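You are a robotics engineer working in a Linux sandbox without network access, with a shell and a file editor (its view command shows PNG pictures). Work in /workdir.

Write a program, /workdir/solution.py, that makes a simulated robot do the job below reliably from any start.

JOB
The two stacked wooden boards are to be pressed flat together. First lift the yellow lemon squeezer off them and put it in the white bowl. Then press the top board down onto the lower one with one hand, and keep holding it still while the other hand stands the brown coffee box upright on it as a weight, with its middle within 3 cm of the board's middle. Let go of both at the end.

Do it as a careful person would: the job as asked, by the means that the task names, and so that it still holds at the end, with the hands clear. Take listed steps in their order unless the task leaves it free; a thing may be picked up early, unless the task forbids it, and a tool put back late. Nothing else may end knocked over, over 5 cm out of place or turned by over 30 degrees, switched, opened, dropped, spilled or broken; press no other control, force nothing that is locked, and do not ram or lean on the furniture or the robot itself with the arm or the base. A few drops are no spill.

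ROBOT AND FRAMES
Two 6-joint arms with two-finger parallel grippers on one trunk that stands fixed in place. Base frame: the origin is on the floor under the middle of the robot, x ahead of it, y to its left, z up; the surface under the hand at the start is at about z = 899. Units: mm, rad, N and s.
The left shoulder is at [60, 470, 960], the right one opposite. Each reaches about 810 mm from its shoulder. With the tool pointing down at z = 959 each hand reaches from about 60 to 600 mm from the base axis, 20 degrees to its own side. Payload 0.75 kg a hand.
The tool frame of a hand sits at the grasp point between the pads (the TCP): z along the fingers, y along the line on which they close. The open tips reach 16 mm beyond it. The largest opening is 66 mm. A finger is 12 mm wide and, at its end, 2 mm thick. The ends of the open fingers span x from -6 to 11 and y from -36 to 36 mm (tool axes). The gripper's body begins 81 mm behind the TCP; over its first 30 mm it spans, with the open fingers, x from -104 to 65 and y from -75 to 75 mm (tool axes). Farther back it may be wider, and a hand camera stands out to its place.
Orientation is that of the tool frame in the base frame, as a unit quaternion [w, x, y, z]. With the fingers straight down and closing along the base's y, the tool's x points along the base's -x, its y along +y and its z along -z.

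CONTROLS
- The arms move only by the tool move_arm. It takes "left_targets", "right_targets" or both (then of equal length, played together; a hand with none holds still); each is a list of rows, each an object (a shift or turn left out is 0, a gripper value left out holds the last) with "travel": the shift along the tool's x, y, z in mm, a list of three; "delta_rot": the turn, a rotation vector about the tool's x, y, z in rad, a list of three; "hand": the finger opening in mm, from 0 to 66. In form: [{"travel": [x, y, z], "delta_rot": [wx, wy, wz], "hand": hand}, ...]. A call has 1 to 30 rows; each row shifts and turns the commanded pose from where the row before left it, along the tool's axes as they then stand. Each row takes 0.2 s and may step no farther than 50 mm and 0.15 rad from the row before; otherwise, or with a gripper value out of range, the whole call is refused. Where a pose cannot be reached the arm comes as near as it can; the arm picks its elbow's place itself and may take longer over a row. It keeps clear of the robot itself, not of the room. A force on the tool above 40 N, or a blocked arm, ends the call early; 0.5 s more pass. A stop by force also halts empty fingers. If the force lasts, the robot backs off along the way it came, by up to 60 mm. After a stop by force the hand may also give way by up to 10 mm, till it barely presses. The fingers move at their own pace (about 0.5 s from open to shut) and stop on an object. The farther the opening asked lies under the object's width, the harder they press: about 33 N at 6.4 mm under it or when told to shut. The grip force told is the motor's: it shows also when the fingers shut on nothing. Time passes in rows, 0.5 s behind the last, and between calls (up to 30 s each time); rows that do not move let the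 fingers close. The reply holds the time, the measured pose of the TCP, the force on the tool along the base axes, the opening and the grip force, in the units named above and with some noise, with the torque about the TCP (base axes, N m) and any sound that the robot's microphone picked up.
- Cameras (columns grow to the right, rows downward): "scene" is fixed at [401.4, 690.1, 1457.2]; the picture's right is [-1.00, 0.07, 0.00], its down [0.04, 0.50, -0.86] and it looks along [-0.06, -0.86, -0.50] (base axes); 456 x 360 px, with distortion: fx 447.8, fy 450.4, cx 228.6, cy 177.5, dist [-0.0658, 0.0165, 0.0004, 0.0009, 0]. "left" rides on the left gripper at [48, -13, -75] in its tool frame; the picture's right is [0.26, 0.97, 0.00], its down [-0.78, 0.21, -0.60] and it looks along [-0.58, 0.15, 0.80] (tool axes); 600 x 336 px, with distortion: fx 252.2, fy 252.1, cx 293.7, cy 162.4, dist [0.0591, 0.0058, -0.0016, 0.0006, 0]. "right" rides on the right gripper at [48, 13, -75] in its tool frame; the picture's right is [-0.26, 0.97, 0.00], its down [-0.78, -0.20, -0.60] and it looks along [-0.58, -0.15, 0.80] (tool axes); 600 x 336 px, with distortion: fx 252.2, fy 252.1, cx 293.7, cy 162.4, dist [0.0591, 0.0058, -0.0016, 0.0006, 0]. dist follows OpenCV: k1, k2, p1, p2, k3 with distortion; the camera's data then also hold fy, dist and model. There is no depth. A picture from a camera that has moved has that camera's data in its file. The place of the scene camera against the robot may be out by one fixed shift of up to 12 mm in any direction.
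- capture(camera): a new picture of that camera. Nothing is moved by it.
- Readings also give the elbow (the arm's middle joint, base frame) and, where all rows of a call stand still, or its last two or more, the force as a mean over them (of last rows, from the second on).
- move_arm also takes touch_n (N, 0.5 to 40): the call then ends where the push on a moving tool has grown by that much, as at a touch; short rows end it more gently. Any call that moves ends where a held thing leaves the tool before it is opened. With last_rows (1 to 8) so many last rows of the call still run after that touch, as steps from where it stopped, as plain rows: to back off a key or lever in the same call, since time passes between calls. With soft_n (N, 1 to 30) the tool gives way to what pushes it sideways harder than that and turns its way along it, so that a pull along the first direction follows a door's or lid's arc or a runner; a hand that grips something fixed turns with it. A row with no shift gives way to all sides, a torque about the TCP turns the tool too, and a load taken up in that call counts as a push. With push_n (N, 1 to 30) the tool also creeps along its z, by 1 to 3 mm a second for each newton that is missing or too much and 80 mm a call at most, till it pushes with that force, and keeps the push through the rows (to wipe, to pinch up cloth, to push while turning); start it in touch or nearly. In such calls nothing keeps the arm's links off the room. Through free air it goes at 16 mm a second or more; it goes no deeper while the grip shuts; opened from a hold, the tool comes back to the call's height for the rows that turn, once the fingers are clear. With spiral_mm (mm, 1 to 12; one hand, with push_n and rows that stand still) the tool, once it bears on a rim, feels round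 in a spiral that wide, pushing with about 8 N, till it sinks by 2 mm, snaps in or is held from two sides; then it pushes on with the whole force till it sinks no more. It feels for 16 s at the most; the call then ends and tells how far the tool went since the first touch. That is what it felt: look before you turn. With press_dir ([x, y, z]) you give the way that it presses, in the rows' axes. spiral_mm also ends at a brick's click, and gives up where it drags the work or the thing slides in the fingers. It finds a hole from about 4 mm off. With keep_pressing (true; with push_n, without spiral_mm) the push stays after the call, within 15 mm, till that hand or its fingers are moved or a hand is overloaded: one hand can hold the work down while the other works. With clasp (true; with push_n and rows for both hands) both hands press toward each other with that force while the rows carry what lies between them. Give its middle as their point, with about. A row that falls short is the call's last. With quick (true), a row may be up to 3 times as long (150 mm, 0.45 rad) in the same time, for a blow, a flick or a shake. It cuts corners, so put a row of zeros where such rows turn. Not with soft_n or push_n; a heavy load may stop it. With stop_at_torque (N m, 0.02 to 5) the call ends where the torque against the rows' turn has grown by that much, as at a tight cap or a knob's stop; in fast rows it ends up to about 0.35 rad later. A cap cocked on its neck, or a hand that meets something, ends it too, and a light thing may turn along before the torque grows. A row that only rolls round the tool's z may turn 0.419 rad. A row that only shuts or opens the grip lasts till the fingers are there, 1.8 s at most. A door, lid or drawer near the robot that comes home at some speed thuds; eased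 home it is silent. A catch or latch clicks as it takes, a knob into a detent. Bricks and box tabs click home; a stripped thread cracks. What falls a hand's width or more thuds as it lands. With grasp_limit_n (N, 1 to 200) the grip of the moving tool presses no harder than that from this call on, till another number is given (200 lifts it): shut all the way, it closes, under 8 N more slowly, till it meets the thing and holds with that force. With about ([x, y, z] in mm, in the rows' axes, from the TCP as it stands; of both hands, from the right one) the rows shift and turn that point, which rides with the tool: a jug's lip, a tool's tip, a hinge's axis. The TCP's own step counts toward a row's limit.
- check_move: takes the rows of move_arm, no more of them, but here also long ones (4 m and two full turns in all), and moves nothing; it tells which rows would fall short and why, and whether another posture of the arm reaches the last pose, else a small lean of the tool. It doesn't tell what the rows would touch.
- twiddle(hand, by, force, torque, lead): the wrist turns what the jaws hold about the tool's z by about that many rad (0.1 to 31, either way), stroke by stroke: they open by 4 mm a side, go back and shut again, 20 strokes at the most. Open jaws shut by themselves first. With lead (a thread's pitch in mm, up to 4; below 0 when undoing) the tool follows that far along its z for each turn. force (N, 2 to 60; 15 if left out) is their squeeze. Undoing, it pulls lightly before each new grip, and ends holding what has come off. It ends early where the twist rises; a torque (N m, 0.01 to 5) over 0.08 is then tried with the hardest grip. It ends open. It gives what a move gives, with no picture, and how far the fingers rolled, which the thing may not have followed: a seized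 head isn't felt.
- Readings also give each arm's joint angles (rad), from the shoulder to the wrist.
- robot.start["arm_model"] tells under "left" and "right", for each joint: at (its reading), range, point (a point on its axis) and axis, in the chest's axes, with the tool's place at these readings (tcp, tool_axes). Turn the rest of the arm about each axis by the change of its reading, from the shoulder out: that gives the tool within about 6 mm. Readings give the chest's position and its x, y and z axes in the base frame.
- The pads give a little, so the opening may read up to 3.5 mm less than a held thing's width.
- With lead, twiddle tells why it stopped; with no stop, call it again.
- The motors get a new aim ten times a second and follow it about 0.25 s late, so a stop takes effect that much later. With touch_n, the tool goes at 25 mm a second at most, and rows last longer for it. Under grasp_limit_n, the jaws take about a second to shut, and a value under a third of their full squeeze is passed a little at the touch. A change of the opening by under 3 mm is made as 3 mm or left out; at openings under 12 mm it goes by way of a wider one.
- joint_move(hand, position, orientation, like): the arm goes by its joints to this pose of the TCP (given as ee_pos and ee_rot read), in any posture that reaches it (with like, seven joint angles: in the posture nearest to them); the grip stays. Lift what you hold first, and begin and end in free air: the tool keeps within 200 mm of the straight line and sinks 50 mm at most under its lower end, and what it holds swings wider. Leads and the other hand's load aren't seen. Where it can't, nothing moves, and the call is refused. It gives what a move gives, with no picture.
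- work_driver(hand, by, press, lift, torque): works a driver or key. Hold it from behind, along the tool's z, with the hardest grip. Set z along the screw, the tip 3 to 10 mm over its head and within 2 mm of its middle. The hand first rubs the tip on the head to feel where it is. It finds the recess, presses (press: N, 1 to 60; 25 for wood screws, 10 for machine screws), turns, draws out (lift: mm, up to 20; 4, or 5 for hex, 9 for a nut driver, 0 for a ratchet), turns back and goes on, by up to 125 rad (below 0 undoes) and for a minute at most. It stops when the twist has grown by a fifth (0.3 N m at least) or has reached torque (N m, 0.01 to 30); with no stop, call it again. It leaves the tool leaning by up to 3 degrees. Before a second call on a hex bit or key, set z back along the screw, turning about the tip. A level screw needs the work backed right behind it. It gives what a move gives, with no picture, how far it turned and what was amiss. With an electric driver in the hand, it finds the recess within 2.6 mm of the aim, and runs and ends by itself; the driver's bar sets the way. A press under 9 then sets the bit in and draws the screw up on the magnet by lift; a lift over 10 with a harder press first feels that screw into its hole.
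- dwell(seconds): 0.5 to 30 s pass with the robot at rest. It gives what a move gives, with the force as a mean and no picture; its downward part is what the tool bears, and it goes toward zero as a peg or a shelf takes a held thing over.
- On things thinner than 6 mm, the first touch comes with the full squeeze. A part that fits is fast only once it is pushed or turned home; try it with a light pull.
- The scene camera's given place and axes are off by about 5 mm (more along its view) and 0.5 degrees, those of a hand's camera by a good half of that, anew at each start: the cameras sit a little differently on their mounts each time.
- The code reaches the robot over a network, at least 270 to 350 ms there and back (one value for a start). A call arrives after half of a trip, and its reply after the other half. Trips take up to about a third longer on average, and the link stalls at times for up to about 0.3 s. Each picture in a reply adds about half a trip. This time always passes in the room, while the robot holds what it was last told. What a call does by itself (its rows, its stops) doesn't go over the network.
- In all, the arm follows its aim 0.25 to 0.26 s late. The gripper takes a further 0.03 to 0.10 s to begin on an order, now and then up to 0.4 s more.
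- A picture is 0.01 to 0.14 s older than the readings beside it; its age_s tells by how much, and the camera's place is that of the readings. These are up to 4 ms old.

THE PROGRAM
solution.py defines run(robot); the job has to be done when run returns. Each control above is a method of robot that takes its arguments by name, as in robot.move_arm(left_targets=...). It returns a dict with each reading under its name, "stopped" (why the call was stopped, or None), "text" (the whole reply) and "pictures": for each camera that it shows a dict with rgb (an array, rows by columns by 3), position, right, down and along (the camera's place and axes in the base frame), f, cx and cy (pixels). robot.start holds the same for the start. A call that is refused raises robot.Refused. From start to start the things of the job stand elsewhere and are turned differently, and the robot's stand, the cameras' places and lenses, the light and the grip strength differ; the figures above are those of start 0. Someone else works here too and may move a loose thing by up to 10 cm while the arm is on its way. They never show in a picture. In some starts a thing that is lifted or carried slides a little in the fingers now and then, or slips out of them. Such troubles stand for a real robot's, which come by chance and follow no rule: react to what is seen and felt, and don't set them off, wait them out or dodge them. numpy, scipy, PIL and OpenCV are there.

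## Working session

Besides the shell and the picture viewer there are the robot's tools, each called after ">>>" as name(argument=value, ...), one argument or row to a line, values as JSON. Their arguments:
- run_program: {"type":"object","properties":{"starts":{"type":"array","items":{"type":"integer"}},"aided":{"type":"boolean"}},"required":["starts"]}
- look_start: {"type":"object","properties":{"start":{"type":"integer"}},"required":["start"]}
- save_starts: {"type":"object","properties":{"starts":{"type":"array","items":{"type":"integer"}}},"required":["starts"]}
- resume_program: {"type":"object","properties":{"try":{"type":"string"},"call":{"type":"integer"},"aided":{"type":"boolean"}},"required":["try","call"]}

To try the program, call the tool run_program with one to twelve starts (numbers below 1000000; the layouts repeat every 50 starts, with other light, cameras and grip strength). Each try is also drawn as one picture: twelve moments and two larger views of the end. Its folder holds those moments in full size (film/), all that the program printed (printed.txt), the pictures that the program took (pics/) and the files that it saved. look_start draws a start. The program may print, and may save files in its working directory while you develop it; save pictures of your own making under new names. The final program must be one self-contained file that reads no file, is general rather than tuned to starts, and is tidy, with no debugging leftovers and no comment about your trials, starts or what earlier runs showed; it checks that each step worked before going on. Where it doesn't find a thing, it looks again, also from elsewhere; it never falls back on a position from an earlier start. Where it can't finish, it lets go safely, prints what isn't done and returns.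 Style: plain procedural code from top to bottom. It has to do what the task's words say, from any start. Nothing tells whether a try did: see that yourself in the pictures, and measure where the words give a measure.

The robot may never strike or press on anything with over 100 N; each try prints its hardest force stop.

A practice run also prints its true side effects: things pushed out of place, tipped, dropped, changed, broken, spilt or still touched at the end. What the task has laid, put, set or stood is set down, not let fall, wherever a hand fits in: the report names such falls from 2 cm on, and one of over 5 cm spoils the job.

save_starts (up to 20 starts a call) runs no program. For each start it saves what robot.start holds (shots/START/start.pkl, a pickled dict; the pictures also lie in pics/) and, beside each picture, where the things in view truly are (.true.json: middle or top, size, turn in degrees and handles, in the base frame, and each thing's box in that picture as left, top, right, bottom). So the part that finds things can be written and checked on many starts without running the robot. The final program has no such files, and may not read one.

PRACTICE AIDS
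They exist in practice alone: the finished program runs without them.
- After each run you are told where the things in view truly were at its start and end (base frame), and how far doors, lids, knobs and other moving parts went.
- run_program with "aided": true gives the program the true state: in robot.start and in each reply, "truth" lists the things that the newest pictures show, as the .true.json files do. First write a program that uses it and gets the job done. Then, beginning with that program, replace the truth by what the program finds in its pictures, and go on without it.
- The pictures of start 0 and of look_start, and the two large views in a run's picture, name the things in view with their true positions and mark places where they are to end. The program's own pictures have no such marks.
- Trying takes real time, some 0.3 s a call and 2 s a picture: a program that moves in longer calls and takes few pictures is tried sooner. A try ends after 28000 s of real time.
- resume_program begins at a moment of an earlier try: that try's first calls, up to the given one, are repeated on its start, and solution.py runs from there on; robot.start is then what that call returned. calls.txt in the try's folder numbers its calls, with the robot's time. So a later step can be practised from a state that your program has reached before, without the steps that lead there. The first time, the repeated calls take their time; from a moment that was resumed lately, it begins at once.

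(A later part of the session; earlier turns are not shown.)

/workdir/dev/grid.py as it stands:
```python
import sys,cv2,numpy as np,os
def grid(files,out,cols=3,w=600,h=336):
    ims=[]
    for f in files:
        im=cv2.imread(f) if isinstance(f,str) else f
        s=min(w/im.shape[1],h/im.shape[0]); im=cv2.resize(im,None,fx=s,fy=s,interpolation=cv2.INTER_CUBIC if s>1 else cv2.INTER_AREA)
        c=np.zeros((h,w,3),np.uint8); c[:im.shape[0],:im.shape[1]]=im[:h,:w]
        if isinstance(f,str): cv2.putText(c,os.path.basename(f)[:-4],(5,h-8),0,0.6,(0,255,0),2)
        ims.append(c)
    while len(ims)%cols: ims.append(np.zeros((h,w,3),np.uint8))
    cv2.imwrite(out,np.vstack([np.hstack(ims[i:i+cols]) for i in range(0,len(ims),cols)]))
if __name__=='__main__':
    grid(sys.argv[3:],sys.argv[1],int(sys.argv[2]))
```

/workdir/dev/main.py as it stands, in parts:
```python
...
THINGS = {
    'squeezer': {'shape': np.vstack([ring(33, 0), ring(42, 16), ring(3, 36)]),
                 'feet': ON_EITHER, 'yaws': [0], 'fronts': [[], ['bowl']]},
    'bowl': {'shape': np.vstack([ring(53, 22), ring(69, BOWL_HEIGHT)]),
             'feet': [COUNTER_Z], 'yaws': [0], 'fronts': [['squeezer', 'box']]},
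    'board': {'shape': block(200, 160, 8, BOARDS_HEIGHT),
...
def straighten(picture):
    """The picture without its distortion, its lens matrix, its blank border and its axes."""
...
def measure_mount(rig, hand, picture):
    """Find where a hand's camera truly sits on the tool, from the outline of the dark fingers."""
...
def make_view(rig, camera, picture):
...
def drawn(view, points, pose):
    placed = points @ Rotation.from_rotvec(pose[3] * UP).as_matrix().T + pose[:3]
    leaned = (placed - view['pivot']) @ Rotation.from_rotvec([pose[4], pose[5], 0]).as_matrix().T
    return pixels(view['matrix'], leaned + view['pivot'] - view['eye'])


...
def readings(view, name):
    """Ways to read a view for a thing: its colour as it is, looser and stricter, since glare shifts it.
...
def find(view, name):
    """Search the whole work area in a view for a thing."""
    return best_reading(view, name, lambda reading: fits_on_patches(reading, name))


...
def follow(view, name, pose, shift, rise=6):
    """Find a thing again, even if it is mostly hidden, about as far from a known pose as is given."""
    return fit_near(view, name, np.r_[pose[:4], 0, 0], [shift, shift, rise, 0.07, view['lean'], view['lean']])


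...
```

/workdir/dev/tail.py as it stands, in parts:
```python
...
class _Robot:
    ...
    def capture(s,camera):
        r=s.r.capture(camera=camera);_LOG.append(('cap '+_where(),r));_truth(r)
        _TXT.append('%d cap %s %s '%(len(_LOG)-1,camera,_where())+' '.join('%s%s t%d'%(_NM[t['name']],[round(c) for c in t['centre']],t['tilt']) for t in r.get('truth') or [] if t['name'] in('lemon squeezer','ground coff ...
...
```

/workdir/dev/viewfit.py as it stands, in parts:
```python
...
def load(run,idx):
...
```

View /tmp/a.png

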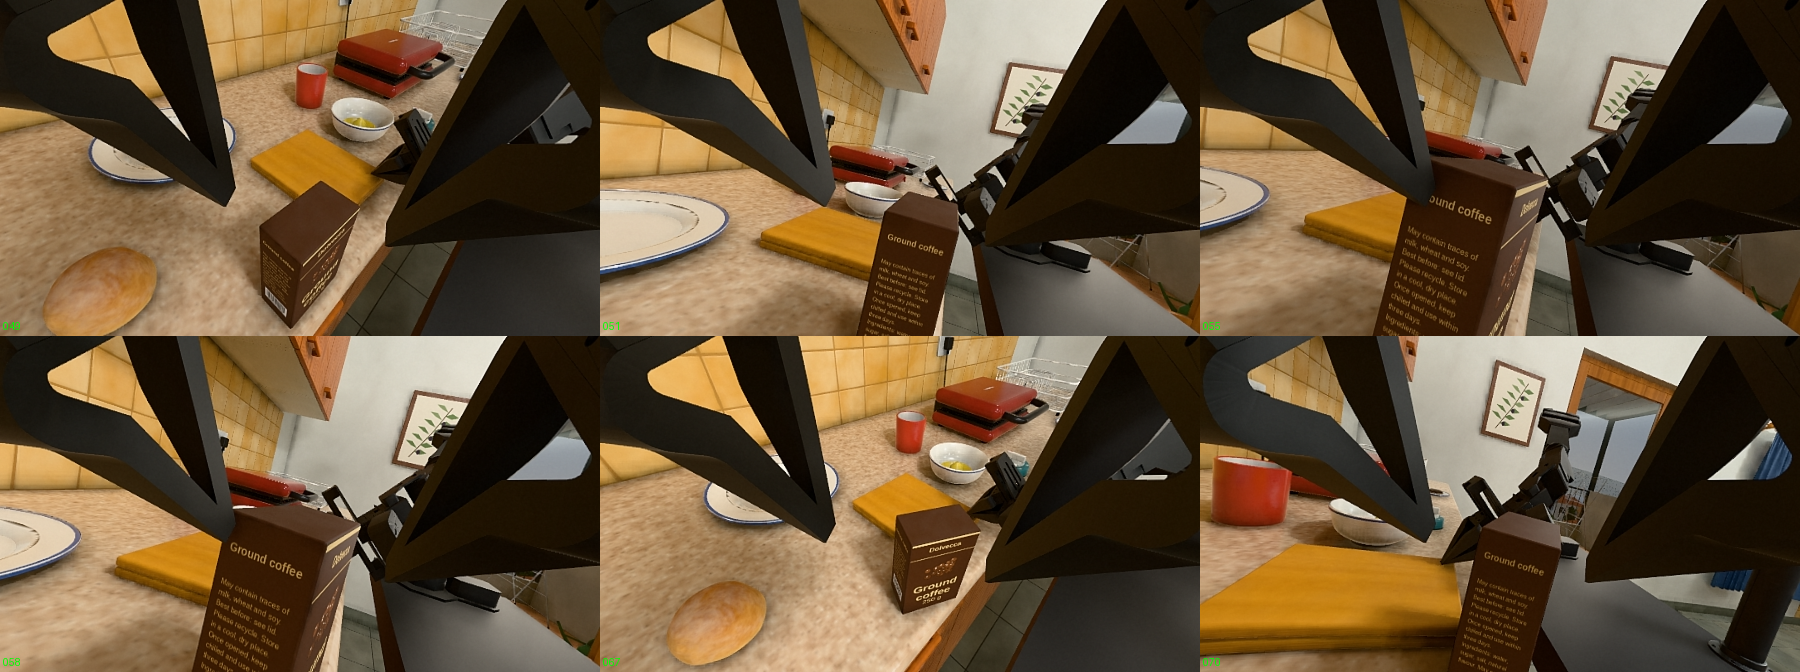

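View /workdir/runs/021_start20/film.png

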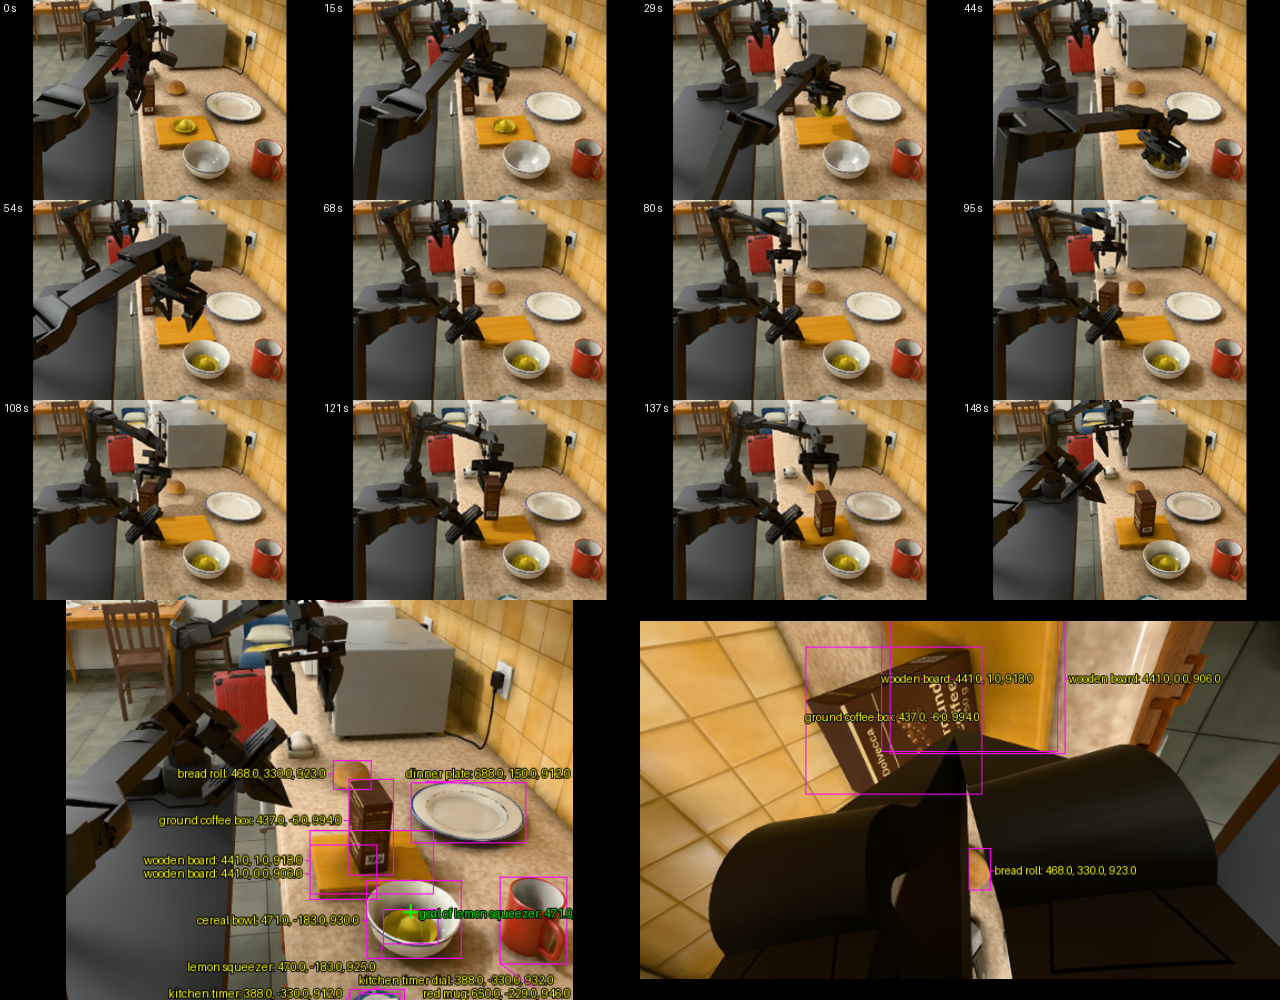

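>>> save_starts(
  starts=[20,21,29],
)

```text
shots/20: start.pkl, pics/000_scene.true.json, pics/000_right.true.json, pics/000_left.true.json
shots/21: start.pkl, pics/000_scene.true.json, pics/000_right.true.json, pics/000_left.true.json
shots/29: start.pkl, pics/000_scene.true.json, pics/000_right.true.json, pics/000_left.true.json
```

```bash
cd /workdir && cat runs/021_start20/pics/051_left.json; echo; cat dev/viewfit.py
```

```text
{"position": [319.0, 376.6, 1084.9], "right": [0.9838, 0.0819, -0.1598], "down": [0.1703, -0.1431, 0.975], "along": [0.057, -0.9863, -0.1547], "f": 252.2, "cx": 293.7, "cy": 162.4, "fy": 252.1, "dist": [0.0591, 0.0058, -0.0016, 0.0006, 0], "model": "radial", "age_s": 0.127}
# python3 dev/viewfit.py out.png name run:idx ...   -> picture with fits + match map
import sys,pickle,numpy as np,cv2
sys.path.insert(0,'dev')
import main as M
from grid import grid
def load(run,idx):
    L=pickle.load(open(run+'/log.pkl','rb'))
    rig={'now':L[0][1],'mounts':{},'tints':{}}
    P=L[0][1]['pictures']
    for h in('left','right'): rig['mounts'][h]=M.measure_mount(rig,h,P[h])
    for c,p in P.items(): M.make_view(rig,c,p)
    w,r=L[idx];(c,p),=r['pictures'].items()
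    rig['now']=[x for ww,x in L[:idx] if not ww.startswith('cap')][-1]
    return rig,c,p,r,M.make_view(rig,c,p)
if __name__=='__main__':
    ims=[];name=sys.argv[2]
    for a in sys.argv[3:]:
        run,idx=a.split(':');run='runs/'+run;idx=int(idx)
        rig,c,p,r,view=load(run,idx)
        im=np.ascontiguousarray(M.straighten(p)[0][...,::-1].clip(0,255).astype(np.uint8))
        for i,fn,nm,aa,k,pose in pickle.load(open(run+'/fits.pkl','rb')):
            if i==idx and pose is not None:
                cv2.polylines(im,[cv2.convexHull(M.drawn(view,M.THINGS[nm]['shape'],pose).round().astype(np.int32))],True,(0,255,0),1)
        ims+=[im];R=list(M.readings(view,name));R=R[::len(R)//4]
        for v in R[:2] if name!='squeezer' else R[::2]:
            m=(np.dstack([v['match']]*3)*255).astype(np.uint8);m[v['unknown']]=(120,0,0);ims+=[m]
    grid(ims,sys.argv[1],3,500,280)
```

```bash
cd /workdir && export OMP_NUM_THREADS=1 OPENBLAS_NUM_THREADS=1 && cat > dev/replay20.py <<'E'
import sys,pickle,json,numpy as np,cv2
from PIL import Image
sys.path.insert(0,'dev')
import main as M
from grid import grid
S=pickle.load(open('shots/20/start.pkl','rb'))
rig={'now':S,'mounts':{},'tints':{}}
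d='runs/021_start20/pics/'
def pic(n):
    j=json.load(open(d+n+'.json'));j['rgb']=np.array(Image.open(d+n+'.png').convert('RGB'));return j
P={c:pic('000_'+c) for c in('scene','left','right')}
for h in('left','right'): rig['mounts'][h]=M.measure_mount(rig,h,P[h])
print(rig['mounts']['left']['told'],rig['mounts']['left']['place'])
for c,p in P.items(): M.make_view(rig,c,p)
ims=[]
def show(n,fit,v):
    p=pic(n+'_left');im=np.ascontiguousarray(M.straighten(p)[0][...,::-1].clip(0,255).astype(np.uint8))
    print(n,'tcp',v['pivot'].round(1),fit and (fit['at'].round(1),np.degrees(fit['pose'][3:]).round(1),round(fit['seen'],2),round(fit['score'],2)))
    if fit: cv2.polylines(im,[cv2.convexHull(M.drawn(v,M.THINGS['box']['shape'],fit['pose']).round().astype(np.int32))],True,(0,255,0),1)
    m=(np.dstack([(fit['view'] if fit else next(M.readings(v,'box')))['match']]*3)*255).astype(np.uint8);m[v['hidden']]=(120,0,0)
    ims.extend([im[::-1,::-1],m[::-1,::-1]])
V=lambda n:M.make_view(rig,'left',pic(n+'_left'))
v=V('049');f=M.find(v,'box');show('049',f,v)
for n,s in(('051',15),('055',5),('058',5)):
    v=V(n);f=M.follow(v,'box',f['pose'],s,rise=.7*s);show(n,f,v)
v=V('067');f=M.find(v,'box');show('067',f,v)
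for n,s in(('070',15),('073',5)):
    v=V(n);f=M.follow(v,'box',f['pose'],s,rise=.7*s);show(n,f,v)
grid(ims[:8],'/tmp/a.png',2,600,336)
E
python3 dev/replay20.py
```

```text
[ 48.14342551 -11.70876598 -73.80850479] [ 51.44342551 -13.20876598 -78.30850479]
049 tcp [ 285.   254.2 1152. ] (array([317.2, 180.8, 894.9]), array([83.7,  3.3, -0.6]), np.float64(1.0), np.float64(0.94))
051 tcp [ 322.2  289.6 1067.1] (array([305.4, 182.2, 891.8]), array([82.2,  0.8, -3.1]), np.float64(0.57), np.float64(0.71))
055 tcp [ 308.6  226.4 1037.5] (array([314.5, 183.6, 895.7]), array([80.2,  1.4, -4.6]), np.float64(0.45), np.float64(0.46))
058 tcp [ 319.3  227.3 1042.4] (array([318. , 184.4, 896.6]), array([78.3,  2. , -3.8]), np.float64(0.43), np.float64(0.49))
067 tcp [ 264.4  266.4 1168. ] (array([310. , 124.9, 894. ]), array([56.7,  3.2, -1.2]), np.float64(1.0), np.float64(0.88))
070 tcp [ 367.8  213.  1054.6] (array([312.2, 134.3, 893.9]), array([55.6, -0.5, -2. ]), np.float64(0.61), np.float64(0.64))
073 tcp [ 335.5  170.4 1041.2] (array([316.4, 130.7, 894.2]), array([55.1, -0.9, -2.2]), np.float64(0.43), np.float64(0.51))
```

View /tmp/a.png

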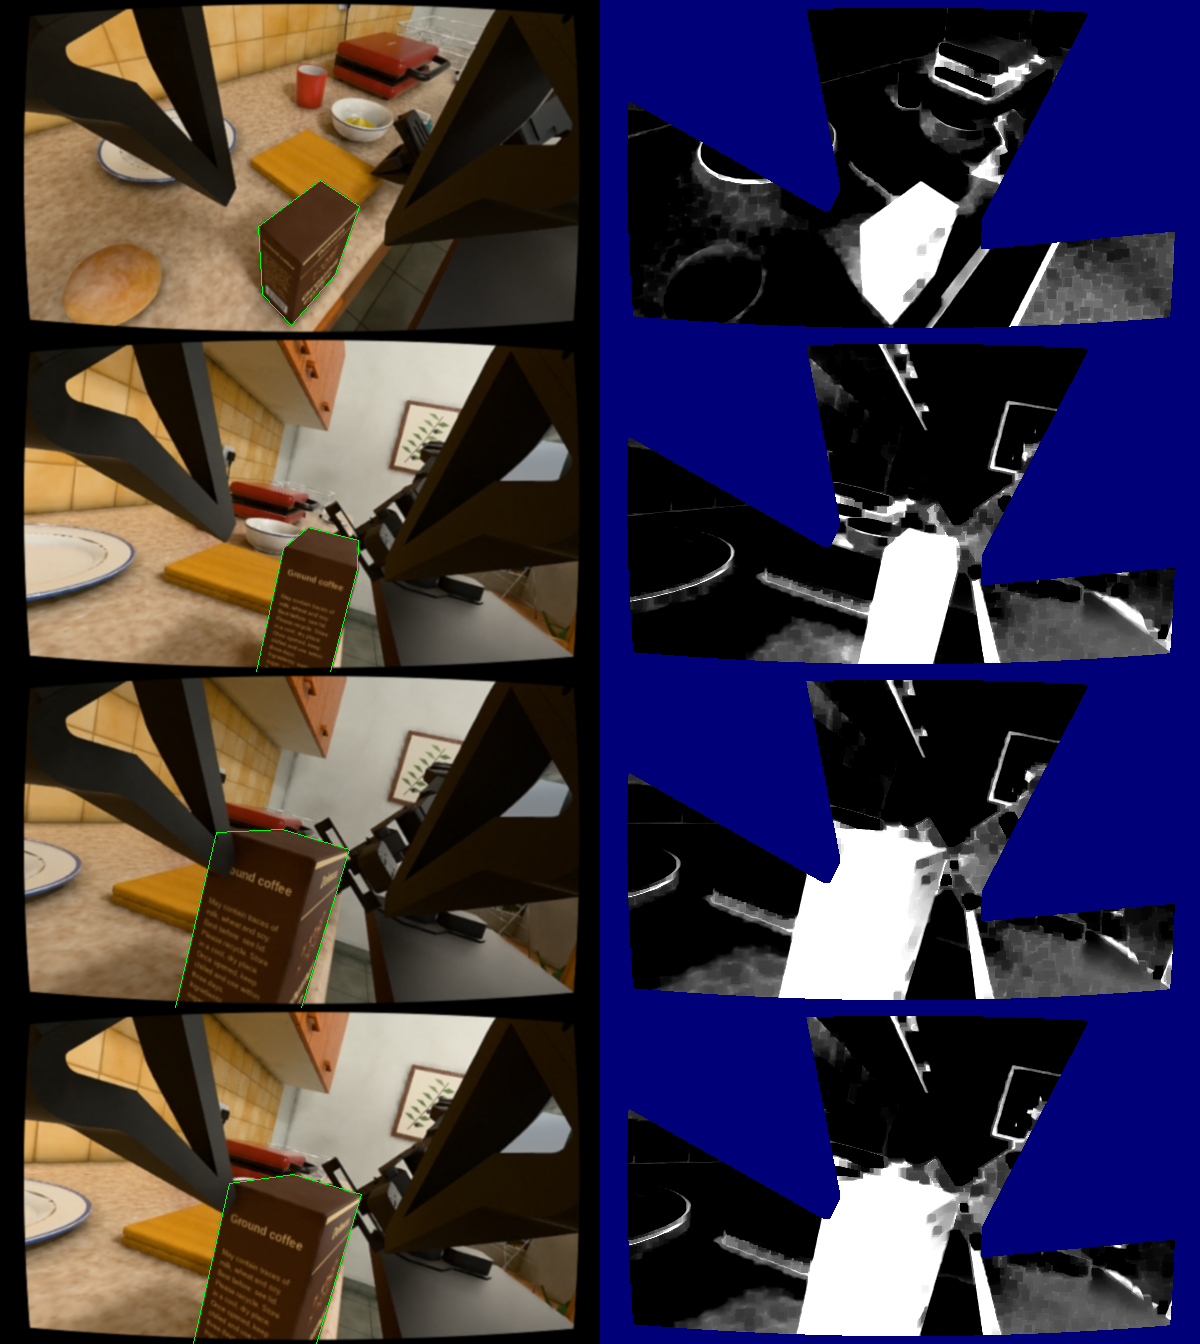

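```bash
cd /workdir && cp solution.py dev/main_v3.py && cat > solution.py <<'E'
def run(robot):
    s = robot.start
    print({k: s[k] for k in s if k.startswith('left_')}, s.get('stopped'))
    for cam in ('scene', 'left'):
        r = robot.capture(camera=cam)
        print(cam, [t for t in r['truth'] if 'coffee' in t['name']])
E
```

```text
(no output)
```

>>> resume_program(
  try="021_start20",
  call=42,
  aided=true,
)

```text
start 20: the program ran to its end; ended at 82 s after 2 calls; force stops 0; side effects: board is still touched; ground coffee is still touched; picture: runs/023_start20/film.png
truly, at the start (base frame, mm): lemon squeezer middle [440.0, 0.0, 942.0], turned 90.0 degrees; cereal bowl middle [471.0, -183.0, 930.0], turned 73.0 degrees; wooden board middle [440.0, 0.0, 918.0], turned 180.0 degrees; ground coffee box middle [322.0, 177.0, 970.0], turned 90.0 degrees; wooden board middle [440.0, 0.0, 906.0], turned 180.0 degrees; bread roll middle [468.0, 330.0, 923.0]; kitchen timer dial middle [388.0, -330.0, 932.0], turned to 0.0 degrees (shut 0.0, open 327.0); kitchen timer middle [388.0, -330.0, 912.0], turned -90.0 degrees; egg middle [361.0, 510.0, 924.0], turned -121.0 degrees; red mug middle [650.0, -229.0, 946.0], turned -85.0 degrees; small egg tray middle [358.0, 530.0, 911.0], turned -90.0 degrees; dinner plate middle [688.0, 150.0, 912.0], turned -93.0 degrees; cloth drawer middle [512.0, 155.0, 737.0], slid to -0.0 (shut 0.0, open 408.0); egg middle [362.0, 557.0, 924.0], turned -154.0 degrees
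truly, at the end (base frame, mm): lemon squeezer middle [470.0, -183.0, 925.0], turned 75.0 degrees; cereal bowl middle [471.0, -183.0, 930.0], turned 73.0 degrees; wooden board middle [441.0, 1.0, 918.0], turned 180.0 degrees; ground coffee box middle [328.0, 171.0, 971.0], turned 82.0 degrees; wooden board middle [441.0, 0.0, 906.0], turned 180.0 degrees; bread roll middle [468.0, 330.0, 923.0]; kitchen timer dial middle [388.0, -330.0, 932.0], turned to 0.0 degrees (shut 0.0, open 327.0); kitchen timer middle [388.0, -330.0, 912.0], turned -90.0 degrees; egg middle [361.0, 510.0, 924.0], turned -121.0 degrees; small egg tray middle [358.0, 530.0, 911.0], turned -90.0 degrees; red mug middle [650.0, -229.0, 946.0], turned -85.0 degrees; egg middle [362.0, 557.0, 924.0], turned -154.0 degrees; dinner plate middle [688.0, 150.0, 912.0], turned -93.0 degrees; mini oven timer dial middle [451.0, 618.0, 994.0], turned to -0.0 degrees (shut 0.0, open 270.0); mini oven temperature dial middle [451.0, 618.0, 1092.0], turned to -0.0 degrees (shut 0.0, open 270.0)
truly, parts that move: kitchen timer dial turns from 0 (shut) to 327 (open) degrees: 0 at the start, 0 to 0 on the way, 0 at the end; cloth drawer slides from 0 (shut) to 408 (open) mm: -0 at the start, -0 to -0 on the way, -0 at the end; mini oven temperature dial turns from 0 (shut) to 270 (open) degrees: -0 at the start, -0 to -0 on the way, -0 at the end; sandwich press plate turns from 0 (shut) to 100 (open) degrees: -0 at the start, -0 to -0 on the way, -0 at the end; mini oven timer dial turns from 0 (shut) to 270 (open) degrees: -0 at the start, -0 to -0 on the way, -0 at the end
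{'left_ee_pos': [309.9, 224.8, 1038.0], 'left_ee_rot': [0.255, 0.688, 0.615, -0.289], 'left_wrist_force': [0.6, 2.1, 5.3], 'left_ft_torque': [0.16, 0.2, -0.25], 'left_gripper_width': 66.0, 'left_grip_force': 0.1, 'left_joint angles': [0.374, -0.199, 0.0, 2.063, 0.836, 1.185, -1.604], 'left_elbow': [59.0, 470.0, 1265.9]} None
scene [{'name': 'ground coffee box', 'centre': [328.0, 171.0, 971.0], 'size': [85.0, 50.0, 140.0], 'yaw': 82.0, 'tilt': 1, 'foot_top_z': [900.0, 1041.0]}]
left [{'name': 'ground coffee box', 'centre': [328.0, 171.0, 971.0], 'size': [85.0, 50.0, 140.0], 'yaw': 82.0, 'tilt': 1, 'foot_top_z': [900.0, 1041.0]}]
```

>>> resume_program(
  try="021_start20",
  call=45,
  aided=true,
)

```text
start 20: the program ran to its end; ended at 85 s after 2 calls; force stops 0; side effects: board is still touched; picture: runs/024_start20/film.png
truly, at the start (base frame, mm): lemon squeezer middle [440.0, 0.0, 942.0], turned 90.0 degrees; cereal bowl middle [471.0, -183.0, 930.0], turned 73.0 degrees; wooden board middle [440.0, 0.0, 918.0], turned 180.0 degrees; ground coffee box middle [322.0, 177.0, 970.0], turned 90.0 degrees; wooden board middle [440.0, 0.0, 906.0], turned 180.0 degrees; bread roll middle [468.0, 330.0, 923.0]; kitchen timer dial middle [388.0, -330.0, 932.0], turned to 0.0 degrees (shut 0.0, open 327.0); kitchen timer middle [388.0, -330.0, 912.0], turned -90.0 degrees; egg middle [361.0, 510.0, 924.0], turned -121.0 degrees; red mug middle [650.0, -229.0, 946.0], turned -85.0 degrees; small egg tray middle [358.0, 530.0, 911.0], turned -90.0 degrees; dinner plate middle [688.0, 150.0, 912.0], turned -93.0 degrees; cloth drawer middle [512.0, 155.0, 737.0], slid to -0.0 (shut 0.0, open 408.0); egg middle [362.0, 557.0, 924.0],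 turned -154.0 degrees
truly, at the end (base frame, mm): lemon squeezer middle [470.0, -183.0, 925.0], turned 75.0 degrees; cereal bowl middle [471.0, -183.0, 930.0], turned 73.0 degrees; wooden board middle [441.0, 1.0, 918.0], turned -180.0 degrees; ground coffee box middle [330.0, 171.0, 970.0], turned 79.0 degrees; wooden board middle [441.0, 1.0, 906.0], turned 180.0 degrees; bread roll middle [468.0, 330.0, 923.0]; kitchen timer dial middle [388.0, -330.0, 932.0], turned to 0.0 degrees (shut 0.0, open 327.0); kitchen timer middle [388.0, -330.0, 912.0], turned -90.0 degrees; egg middle [361.0, 510.0, 924.0], turned -121.0 degrees; small egg tray middle [358.0, 530.0, 911.0], turned -90.0 degrees; red mug middle [650.0, -229.0, 946.0], turned -85.0 degrees; egg middle [362.0, 557.0, 924.0], turned -154.0 degrees; dinner plate middle [688.0, 150.0, 912.0], turned -93.0 degrees; mini oven temperature dial middle [451.0, 618.0, 1092.0], turned to -0.0 degrees (shut 0.0, open 270.0); mini oven timer dial middle [451.0, 618.0, 994.0], turned to -0.0 degrees (shut 0.0, open 270.0)
truly, parts that move: kitchen timer dial turns from 0 (shut) to 327 (open) degrees: 0 at the start, 0 to 0 on the way, 0 at the end; cloth drawer slides from 0 (shut) to 408 (open) mm: -0 at the start, -0 to -0 on the way, -0 at the end; mini oven timer dial turns from 0 (shut) to 270 (open) degrees: -0 at the start, -0 to -0 on the way, -0 at the end; mini oven temperature dial turns from 0 (shut) to 270 (open) degrees: -0 at the start, -0 to -0 on the way, -0 at the end
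{'left_ee_pos': [320.2, 225.4, 1042.8], 'left_ee_rot': [0.253, 0.688, 0.618, -0.284], 'left_wrist_force': [-10.9, 2.1, -4.7], 'left_ft_torque': [-0.02, -0.19, 0.15], 'left_gripper_width': 66.0, 'left_grip_force': 0.1, 'left_joint angles': [0.365, -0.176, 0.0, 2.019, 0.817, 1.201, -1.587], 'left_elbow': [66.0, 468.0, 1265.9]} None
scene [{'name': 'ground coffee box', 'centre': [330.0, 171.0, 970.0], 'size': [85.0, 50.0, 140.0], 'yaw': 79.0, 'tilt': 0, 'foot_top_z': [900.0, 1040.0]}]
left [{'name': 'ground coffee box', 'centre': [330.0, 171.0, 970.0], 'size': [85.0, 50.0, 140.0], 'yaw': 79.0, 'tilt': 0, 'foot_top_z': [900.0, 1040.0]}]
```

>>> resume_program(
  try="021_start20",
  call=48,
  aided=true,
)

```text
start 20: the program ran to its end; ended at 90 s after 2 calls; force stops 0; side effects: board is still touched; ground coffee is still touched; picture: runs/025_start20/film.png
truly, at the start (base frame, mm): lemon squeezer middle [440.0, 0.0, 942.0], turned 90.0 degrees; cereal bowl middle [471.0, -183.0, 930.0], turned 73.0 degrees; wooden board middle [440.0, 0.0, 918.0], turned 180.0 degrees; ground coffee box middle [322.0, 177.0, 970.0], turned 90.0 degrees; wooden board middle [440.0, 0.0, 906.0], turned 180.0 degrees; bread roll middle [468.0, 330.0, 923.0]; kitchen timer dial middle [388.0, -330.0, 932.0], turned to 0.0 degrees (shut 0.0, open 327.0); kitchen timer middle [388.0, -330.0, 912.0], turned -90.0 degrees; egg middle [361.0, 510.0, 924.0], turned -121.0 degrees; red mug middle [650.0, -229.0, 946.0], turned -85.0 degrees; small egg tray middle [358.0, 530.0, 911.0], turned -90.0 degrees; dinner plate middle [688.0, 150.0, 912.0], turned -93.0 degrees; cloth drawer middle [512.0, 155.0, 737.0], slid to -0.0 (shut 0.0, open 408.0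); egg middle [362.0, 557.0, 924.0], turned -154.0 degrees
truly, at the end (base frame, mm): lemon squeezer middle [470.0, -183.0, 925.0], turned 75.0 degrees; cereal bowl middle [471.0, -183.0, 930.0], turned 73.0 degrees; wooden board middle [441.0, 1.0, 918.0], turned -180.0 degrees; ground coffee box middle [332.0, 135.0, 970.0], turned 57.0 degrees; wooden board middle [441.0, 1.0, 906.0], turned 180.0 degrees; bread roll middle [468.0, 330.0, 923.0]; kitchen timer dial middle [388.0, -330.0, 932.0], turned to 0.0 degrees (shut 0.0, open 327.0); kitchen timer middle [388.0, -330.0, 912.0], turned -90.0 degrees; egg middle [361.0, 510.0, 924.0], turned -121.0 degrees; red mug middle [650.0, -229.0, 946.0], turned -85.0 degrees; small egg tray middle [358.0, 530.0, 911.0], turned -90.0 degrees; dinner plate middle [688.0, 150.0, 912.0], turned -93.0 degrees
truly, parts that move: kitchen timer dial turns from 0 (shut) to 327 (open) degrees: 0 at the start, 0 to 0 on the way, 0 at the end; cloth drawer slides from 0 (shut) to 408 (open) mm: -0 at the start, -0 to -0 on the way, -0 at the end; mini oven timer dial turns from 0 (shut) to 270 (open) degrees: -0 at the start, -0 to -0 on the way, -0 at the end; mini oven temperature dial turns from 0 (shut) to 270 (open) degrees: -0 at the start, -0 to -0 on the way, -0 at the end
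{'left_ee_pos': [317.2, 185.4, 1000.2], 'left_ee_rot': [0.257, 0.689, 0.616, -0.284], 'left_wrist_force': [3.1, 0.7, 6.0], 'left_ft_torque': [0.09, 0.18, -0.25], 'left_gripper_width': 66.0, 'left_grip_force': 0.1, 'left_joint angles': [0.487, -0.084, 0.0, 2.075, 0.881, 1.014, -1.634], 'left_elbow': [90.0, 454.0, 1263.9]} None
scene [{'name': 'ground coffee box', 'centre': [332.0, 136.0, 970.0], 'size': [85.0, 50.0, 140.0], 'yaw': 57.0, 'tilt': 0, 'foot_top_z': [900.0, 1040.0]}]
left [{'name': 'ground coffee box', 'centre': [332.0, 135.0, 970.0], 'size': [85.0, 50.0, 140.0], 'yaw': 57.0, 'tilt': 0, 'foot_top_z': [900.0, 1040.0]}]
```

```bash
cd /workdir && cat > solution.py <<'E'
def run(robot):
    s = robot.start
    print({k: s[k] for k in s if k.startswith('right_') and 'joint' not in k and 'elbow' not in k}, s.get('stopped'))
    for cam in ('right',):
        r = robot.capture(camera=cam)
        print(cam, [t for t in r['truth'] if 'squeezer' in t['name']])
E
sed -n 28,56p runs/021_start21/calls.txt | tr '\n' ';'
```

```text
28 51.0 s move_arm;29 51.4 s capture;30 53.9 s move_arm;31 54.3 s capture;32 56.4 s move_arm;33 57.6 s move_arm;34 58.7 s move_arm;35 60.0 s move_arm;36 60.5 s capture;37 62.6 s move_arm;38 63.6 s move_arm;39 64.1 s capture;40 65.8 s move_arm;41 67.6 s move_arm;42 68.7 s move_arm;43 70.4 s move_arm;44 72.8 s move_arm;45 74.2 s move_arm;46 77.8 s move_arm;47 79.3 s move_arm;48 80.8 s move_arm;49 82.9 s move_arm;50 83.2 s capture;51 84.6 s move_arm;52 84.9 s capture;53 86.5 s move_arm;54 89.5 s move_arm;55 90.8 s move_arm;56 91.1 s capture;
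```

>>> resume_program(
  try="021_start21",
  call=10,
  aided=true,
)

```text
start 21: the program ran to its end; ended at 23 s after 1 calls; force stops 0; side effects: none; picture: runs/026_start21/film.png
truly, at the start (base frame, mm): lemon squeezer middle [490.0, 50.0, 942.0], turned 90.0 degrees; cereal bowl middle [493.0, -128.0, 930.0], turned 170.0 degrees; wooden board middle [490.0, 50.0, 918.0], turned 180.0 degrees; ground coffee box middle [361.0, 285.0, 970.0], turned 90.0 degrees; wooden board middle [490.0, 50.0, 906.0], turned 180.0 degrees; kitchen timer dial middle [438.0, -280.0, 932.0], turned to 0.0 degrees (shut 0.0, open 327.0); kitchen timer middle [438.0, -280.0, 912.0], turned -90.0 degrees; bread roll middle [518.0, 380.0, 923.0]; egg middle [411.0, 560.0, 924.0], turned -121.0 degrees
truly, at the end (base frame, mm): lemon squeezer middle [491.0, 51.0, 942.0], turned 91.0 degrees; cereal bowl middle [493.0, -128.0, 930.0], turned 170.0 degrees; wooden board middle [490.0, 50.0, 918.0], turned -180.0 degrees; ground coffee box middle [361.0, 285.0, 970.0], turned 90.0 degrees; wooden board middle [490.0, 50.0, 906.0], turned -180.0 degrees; cloth drawer middle [562.0, 205.0, 737.0], slid to -0.0 (shut 0.0, open 408.0); dinner plate middle [738.0, 200.0, 912.0], turned -93.0 degrees; red mug middle [700.0, -179.0, 946.0], turned -85.0 degrees; bread roll middle [518.0, 380.0, 923.0]; kitchen timer dial middle [438.0, -280.0, 932.0], turned to 0.0 degrees (shut 0.0, open 327.0); kitchen timer middle [438.0, -280.0, 912.0], turned -90.0 degrees; egg middle [411.0, 560.0, 924.0], turned -121.0 degrees; small egg tray middle [408.0, 580.0, 911.0], turned -90.0 degrees; egg middle [412.0, 607.0, 924.0], turned -154.0 degrees; mini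 oven temperature dial middle [501.0, 668.0, 1092.0], turned to 0.0 degrees (shut 0.0, open 270.0); dishwasher start button middle [340.0, 500.0, 771.0], slid to -0.0 (shut 0.0, open 2.0)
truly, parts that move: kitchen timer dial turns from 0 (shut) to 327 (open) degrees: 0 at the start, 0 to 0 on the way, 0 at the end; mini oven temperature dial turns from 0 (shut) to 270 (open) degrees: 0 at the start, 0 to 0 on the way, 0 at the end; dishwasher start button slides from 0 (shut) to 2 (open) mm: -0 at the start, -0 to -0 on the way, -0 at the end; sandwich press plate turns from 0 (shut) to 100 (open) degrees: -0 at the start, -0 to -0 on the way, -0 at the end; cloth drawer slides from 0 (shut) to 408 (open) mm: -0 at the start, -0 to -0 on the way, -0 at the end
{'right_ee_pos': [496.4, 52.0, 959.8], 'right_ee_rot': [0.294, -0.399, 0.858, 0.137], 'right_wrist_force': [-18.5, -22.8, -5.3], 'right_ft_torque': [0.25, -0.33, -0.02], 'right_gripper_width': 52.0, 'right_grip_force': 0.2} None
right [{'name': 'lemon squeezer', 'centre': [491.0, 51.0, 942.0], 'size': [84.0, 84.0, 36.0], 'yaw': 91.0, 'tilt': 0, 'foot_top_z': [924.0, 960.0]}]
```

>>> resume_program(
  try="021_start21",
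  call=18,
  aided=true,
)

```text
start 21: the program ran to its end; ended at 33 s after 1 calls; force stops 0; side effects: lemon squeezer is still touched; picture: runs/027_start21/film.png
truly, at the start (base frame, mm): lemon squeezer middle [490.0, 50.0, 942.0], turned 90.0 degrees; cereal bowl middle [493.0, -128.0, 930.0], turned 170.0 degrees; wooden board middle [490.0, 50.0, 918.0], turned 180.0 degrees; ground coffee box middle [361.0, 285.0, 970.0], turned 90.0 degrees; wooden board middle [490.0, 50.0, 906.0], turned 180.0 degrees; kitchen timer dial middle [438.0, -280.0, 932.0], turned to 0.0 degrees (shut 0.0, open 327.0); kitchen timer middle [438.0, -280.0, 912.0], turned -90.0 degrees; bread roll middle [518.0, 380.0, 923.0]; egg middle [411.0, 560.0, 924.0], turned -121.0 degrees
truly, at the end (base frame, mm): lemon squeezer middle [487.0, 49.0, 942.0], turned 89.0 degrees; cereal bowl middle [493.0, -128.0, 930.0], turned 170.0 degrees; wooden board middle [490.0, 50.0, 918.0], turned 180.0 degrees; ground coffee box middle [361.0, 285.0, 970.0], turned 90.0 degrees; wooden board middle [490.0, 50.0, 906.0], turned 180.0 degrees; cloth drawer middle [562.0, 205.0, 737.0], slid to -0.0 (shut 0.0, open 408.0); dinner plate middle [738.0, 200.0, 912.0], turned -93.0 degrees; red mug middle [700.0, -179.0, 946.0], turned -85.0 degrees; bread roll middle [518.0, 380.0, 923.0]; kitchen timer dial middle [438.0, -280.0, 932.0], turned to 0.0 degrees (shut 0.0, open 327.0); kitchen timer middle [438.0, -280.0, 912.0], turned -90.0 degrees; egg middle [411.0, 560.0, 924.0], turned -121.0 degrees; small egg tray middle [408.0, 580.0, 911.0], turned -90.0 degrees; egg middle [412.0, 607.0, 924.0], turned -154.0 degrees; mini oven temperature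 dial middle [501.0, 668.0, 1092.0], turned to 0.0 degrees (shut 0.0, open 270.0); mini oven timer dial middle [501.0, 668.0, 994.0], turned to -0.0 degrees (shut 0.0, open 270.0)
truly, parts that move: kitchen timer dial turns from 0 (shut) to 327 (open) degrees: 0 at the start, 0 to 0 on the way, 0 at the end; cloth drawer slides from 0 (shut) to 408 (open) mm: -0 at the start, -0 to -0 on the way, -0 at the end; mini oven temperature dial turns from 0 (shut) to 270 (open) degrees: 0 at the start, 0 to 0 on the way, 0 at the end; mini oven timer dial turns from 0 (shut) to 270 (open) degrees: -0 at the start, -0 to -0 on the way, -0 at the end
{'right_ee_pos': [485.7, 52.9, 944.9], 'right_ee_rot': [0.296, -0.4, 0.856, 0.139], 'right_wrist_force': [-14.7, -19.0, -3.0], 'right_ft_torque': [0.24, -0.12, 0.01], 'right_gripper_width': 52.0, 'right_grip_force': 0.2} None
right [{'name': 'lemon squeezer', 'centre': [487.0, 48.0, 942.0], 'size': [84.0, 84.0, 36.0], 'yaw': 89.0, 'tilt': 0, 'foot_top_z': [924.0, 960.0]}]
```

>>> resume_program(
  try="021_start21",
  call=20,
  aided=true,
)

```text
start 21: the program ran to its end; ended at 37 s after 1 calls; force stops 0; side effects: lemon squeezer is still touched; picture: runs/028_start21/film.png
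truly, at the start (base frame, mm): lemon squeezer middle [490.0, 50.0, 942.0], turned 90.0 degrees; cereal bowl middle [493.0, -128.0, 930.0], turned 170.0 degrees; wooden board middle [490.0, 50.0, 918.0], turned 180.0 degrees; ground coffee box middle [361.0, 285.0, 970.0], turned 90.0 degrees; wooden board middle [490.0, 50.0, 906.0], turned 180.0 degrees; kitchen timer dial middle [438.0, -280.0, 932.0], turned to 0.0 degrees (shut 0.0, open 327.0); kitchen timer middle [438.0, -280.0, 912.0], turned -90.0 degrees; bread roll middle [518.0, 380.0, 923.0]; egg middle [411.0, 560.0, 924.0], turned -121.0 degrees
truly, at the end (base frame, mm): lemon squeezer middle [485.0, 50.0, 1017.0], turned 89.0 degrees; cereal bowl middle [493.0, -128.0, 930.0], turned 170.0 degrees; wooden board middle [490.0, 50.0, 918.0], turned 180.0 degrees; ground coffee box middle [361.0, 285.0, 970.0], turned 90.0 degrees; wooden board middle [490.0, 50.0, 906.0], turned 180.0 degrees; dinner plate middle [738.0, 200.0, 912.0], turned -93.0 degrees; red mug middle [700.0, -179.0, 946.0], turned -85.0 degrees; cloth drawer middle [562.0, 205.0, 737.0], slid to -0.0 (shut 0.0, open 408.0); bread roll middle [518.0, 380.0, 923.0]; kitchen timer dial middle [438.0, -280.0, 932.0], turned to 0.0 degrees (shut 0.0, open 327.0); kitchen timer middle [438.0, -280.0, 912.0], turned -90.0 degrees; egg middle [411.0, 560.0, 924.0], turned -121.0 degrees; small egg tray middle [408.0, 580.0, 911.0], turned -90.0 degrees; egg middle [412.0, 607.0, 924.0], turned -154.0 degrees; mini oven temperature dial middle [501.0, 668.0, 1092.0], turned to 0.0 degrees (shut 0.0, open 270.0); mini oven timer dial middle [501.0, 668.0, 994.0], turned to -0.0 degrees (shut 0.0, open 270.0)
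truly, parts that move: kitchen timer dial turns from 0 (shut) to 327 (open) degrees: 0 at the start, 0 to 0 on the way, 0 at the end; cloth drawer slides from 0 (shut) to 408 (open) mm: -0 at the start, -0 to -0 on the way, -0 at the end; mini oven temperature dial turns from 0 (shut) to 270 (open) degrees: 0 at the start, 0 to 0 on the way, 0 at the end; mini oven timer dial turns from 0 (shut) to 270 (open) degrees: -0 at the start, -0 to -0 on the way, -0 at the end
{'right_ee_pos': [485.9, 53.8, 1019.4], 'right_ee_rot': [0.296, -0.4, 0.856, 0.139], 'right_wrist_force': [-19.7, -24.1, -9.3], 'right_ft_torque': [0.25, -0.3, -0.02], 'right_gripper_width': 36.6, 'right_grip_force': 14.9} None
right [{'name': 'lemon squeezer', 'centre': [485.0, 50.0, 1017.0], 'size': [84.0, 84.0, 36.0], 'yaw': 89.0, 'tilt': 0, 'foot_top_z': [999.0, 1035.0]}]
```

```bash
cd /workdir && cat solution.py && md5sum dev/main.py dev/main_v3.py && ls runs | tail -8
```

```text
def run(robot):
    s = robot.start
    print({k: s[k] for k in s if k.startswith('right_') and 'joint' not in k and 'elbow' not in k}, s.get('stopped'))
    for cam in ('right',):
        r = robot.capture(camera=cam)
        print(cam, [t for t in r['truth'] if 'squeezer' in t['name']])
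96c113b28cfbc6911d3fd6dd9ac71117  dev/main.py
96c113b28cfbc6911d3fd6dd9ac71117  dev/main_v3.py
021_start30
021_start31
023_start20
024_start20
025_start20
026_start21
027_start21
028_start21
```

>>> resume_program(
  try="021_start21",
  call=21,
  aided=true,
)

```text
start 21: the program ran to its end; ended at 39 s after 1 calls; force stops 0; side effects: lemon squeezer is still touched; picture: runs/029_start21/film.png
truly, at the start (base frame, mm): lemon squeezer middle [490.0, 50.0, 942.0], turned 90.0 degrees; cereal bowl middle [493.0, -128.0, 930.0], turned 170.0 degrees; wooden board middle [490.0, 50.0, 918.0], turned 180.0 degrees; ground coffee box middle [361.0, 285.0, 970.0], turned 90.0 degrees; wooden board middle [490.0, 50.0, 906.0], turned 180.0 degrees; kitchen timer dial middle [438.0, -280.0, 932.0], turned to 0.0 degrees (shut 0.0, open 327.0); kitchen timer middle [438.0, -280.0, 912.0], turned -90.0 degrees; bread roll middle [518.0, 380.0, 923.0]; egg middle [411.0, 560.0, 924.0], turned -121.0 degrees
truly, at the end (base frame, mm): lemon squeezer middle [485.0, 50.0, 1043.0], turned 90.0 degrees; cereal bowl middle [493.0, -128.0, 930.0], turned 170.0 degrees; wooden board middle [490.0, 50.0, 918.0], turned 180.0 degrees; ground coffee box middle [361.0, 285.0, 970.0], turned 90.0 degrees; wooden board middle [490.0, 50.0, 906.0], turned 180.0 degrees; red mug middle [700.0, -179.0, 946.0], turned -85.0 degrees; dinner plate middle [738.0, 200.0, 912.0], turned -93.0 degrees; bread roll middle [518.0, 380.0, 923.0]; kitchen timer dial middle [438.0, -280.0, 932.0], turned to 0.0 degrees (shut 0.0, open 327.0); cloth drawer middle [562.0, 205.0, 737.0], slid to -0.0 (shut 0.0, open 408.0); egg middle [411.0, 560.0, 924.0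], turned -121.0 degrees; kitchen timer middle [438.0, -280.0, 912.0], turned -90.0 degrees; small egg tray middle [408.0, 580.0, 911.0], turned -90.0 degrees; egg middle [412.0, 607.0, 924.0], turned -154.0 degrees; mini oven temperature dial middle [501.0, 668.0, 1092.0], turned to 0.0 degrees (shut 0.0, open 270.0); mini oven timer dial middle [501.0, 668.0, 994.0], turned to -0.0 degrees (shut 0.0, open 270.0)
truly, parts that move: kitchen timer dial turns from 0 (shut) to 327 (open) degrees: 0 at the start, 0 to 0 on the way, 0 at the end; cloth drawer slides from 0 (shut) to 408 (open) mm: -0 at the start, -0 to -0 on the way, -0 at the end; mini oven temperature dial turns from 0 (shut) to 270 (open) degrees: 0 at the start, 0 to 0 on the way, 0 at the end; mini oven timer dial turns from 0 (shut) to 270 (open) degrees: -0 at the start, -0 to -0 on the way, -0 at the end
{'right_ee_pos': [485.5, 53.5, 1045.4], 'right_ee_rot': [0.296, -0.4, 0.857, 0.139], 'right_wrist_force': [-16.2, -19.8, -8.8], 'right_ft_torque': [0.26, -0.3, -0.04], 'right_gripper_width': 36.6, 'right_grip_force': 14.8} None
right [{'name': 'lemon squeezer', 'centre': [485.0, 50.0, 1043.0], 'size': [84.0, 84.0, 36.0], 'yaw': 90.0, 'tilt': 0, 'foot_top_z': [1024.0, 1061.0]}]
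```

>>> resume_program(
  try="021_start21",
  call=46,
  aided=true,
)

```text
start 21: the program ran to its end; ended at 78 s after 1 calls; force stops 0; side effects: lemon squeezer was dropped, not set down; lemon squeezer was let fall 7 cm into its place; picture: runs/030_start21/film.png
truly, at the start (base frame, mm): lemon squeezer middle [490.0, 50.0, 942.0], turned 90.0 degrees; cereal bowl middle [493.0, -128.0, 930.0], turned 170.0 degrees; wooden board middle [490.0, 50.0, 918.0], turned 180.0 degrees; ground coffee box middle [361.0, 285.0, 970.0], turned 90.0 degrees; wooden board middle [490.0, 50.0, 906.0], turned 180.0 degrees; kitchen timer dial middle [438.0, -280.0, 932.0], turned to 0.0 degrees (shut 0.0, open 327.0); kitchen timer middle [438.0, -280.0, 912.0], turned -90.0 degrees; bread roll middle [518.0, 380.0, 923.0]; egg middle [411.0, 560.0, 924.0], turned -121.0 degrees
truly, at the end (base frame, mm): lemon squeezer middle [472.0, 48.0, 942.0], turned 87.0 degrees; cereal bowl middle [493.0, -128.0, 930.0], turned 170.0 degrees; wooden board middle [490.0, 50.0, 918.0], turned 180.0 degrees; ground coffee box middle [361.0, 285.0, 970.0], turned 90.0 degrees; kitchen timer dial middle [438.0, -280.0, 932.0], turned to 0.0 degrees (shut 0.0, open 327.0); kitchen timer middle [438.0, -280.0, 912.0], turned -90.0 degrees; wooden board middle [490.0, 50.0, 906.0], turned 180.0 degrees; red mug middle [700.0, -179.0, 946.0], turned -85.0 degrees; bread roll middle [518.0, 380.0, 923.0]; egg middle [411.0, 560.0, 924.0], turned -121.0 degrees; small egg tray middle [408.0, 580.0, 911.0], turned -90.0 degrees; egg middle [412.0, 607.0, 924.0], turned -154.0 degrees; sandwich press plate middle [651.0, -500.0, 993.0], turned to -0.0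 degrees (shut 0.0, open 100.0); sandwich press middle [674.0, -500.0, 934.0], turned -90.0 degrees; mini oven temperature dial middle [501.0, 668.0, 1092.0], turned to 0.0 degrees (shut 0.0, open 270.0); dinner plate middle [738.0, 200.0, 912.0], turned -93.0 degrees
truly, parts that move: kitchen timer dial turns from 0 (shut) to 327 (open) degrees: 0 at the start, 0 to 0 on the way, 0 at the end; cloth drawer slides from 0 (shut) to 408 (open) mm: -0 at the start, -0 to -0 on the way, -0 at the end; mini oven temperature dial turns from 0 (shut) to 270 (open) degrees: 0 at the start, 0 to 0 on the way, 0 at the end; mini oven timer dial turns from 0 (shut) to 270 (open) degrees: -0 at the start, -0 to -0 on the way, -0 at the end; sandwich press plate turns from 0 (shut) to 100 (open) degrees: -0 at the start, -0 to -0 on the way, -0 at the end
{'right_ee_pos': [492.6, -133.8, 999.3], 'right_ee_rot': [0.228, -0.315, 0.918, 0.084], 'right_wrist_force': [15.2, 12.0, -0.6], 'right_ft_torque': [0.18, -0.37, -0.01], 'right_gripper_width': 0.8, 'right_grip_force': 0.2} None
right [{'name': 'lemon squeezer', 'centre': [472.0, 48.0, 942.0], 'size': [84.0, 84.0, 36.0], 'yaw': 87.0, 'tilt': 0, 'foot_top_z': [924.0, 960.0]}]
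```

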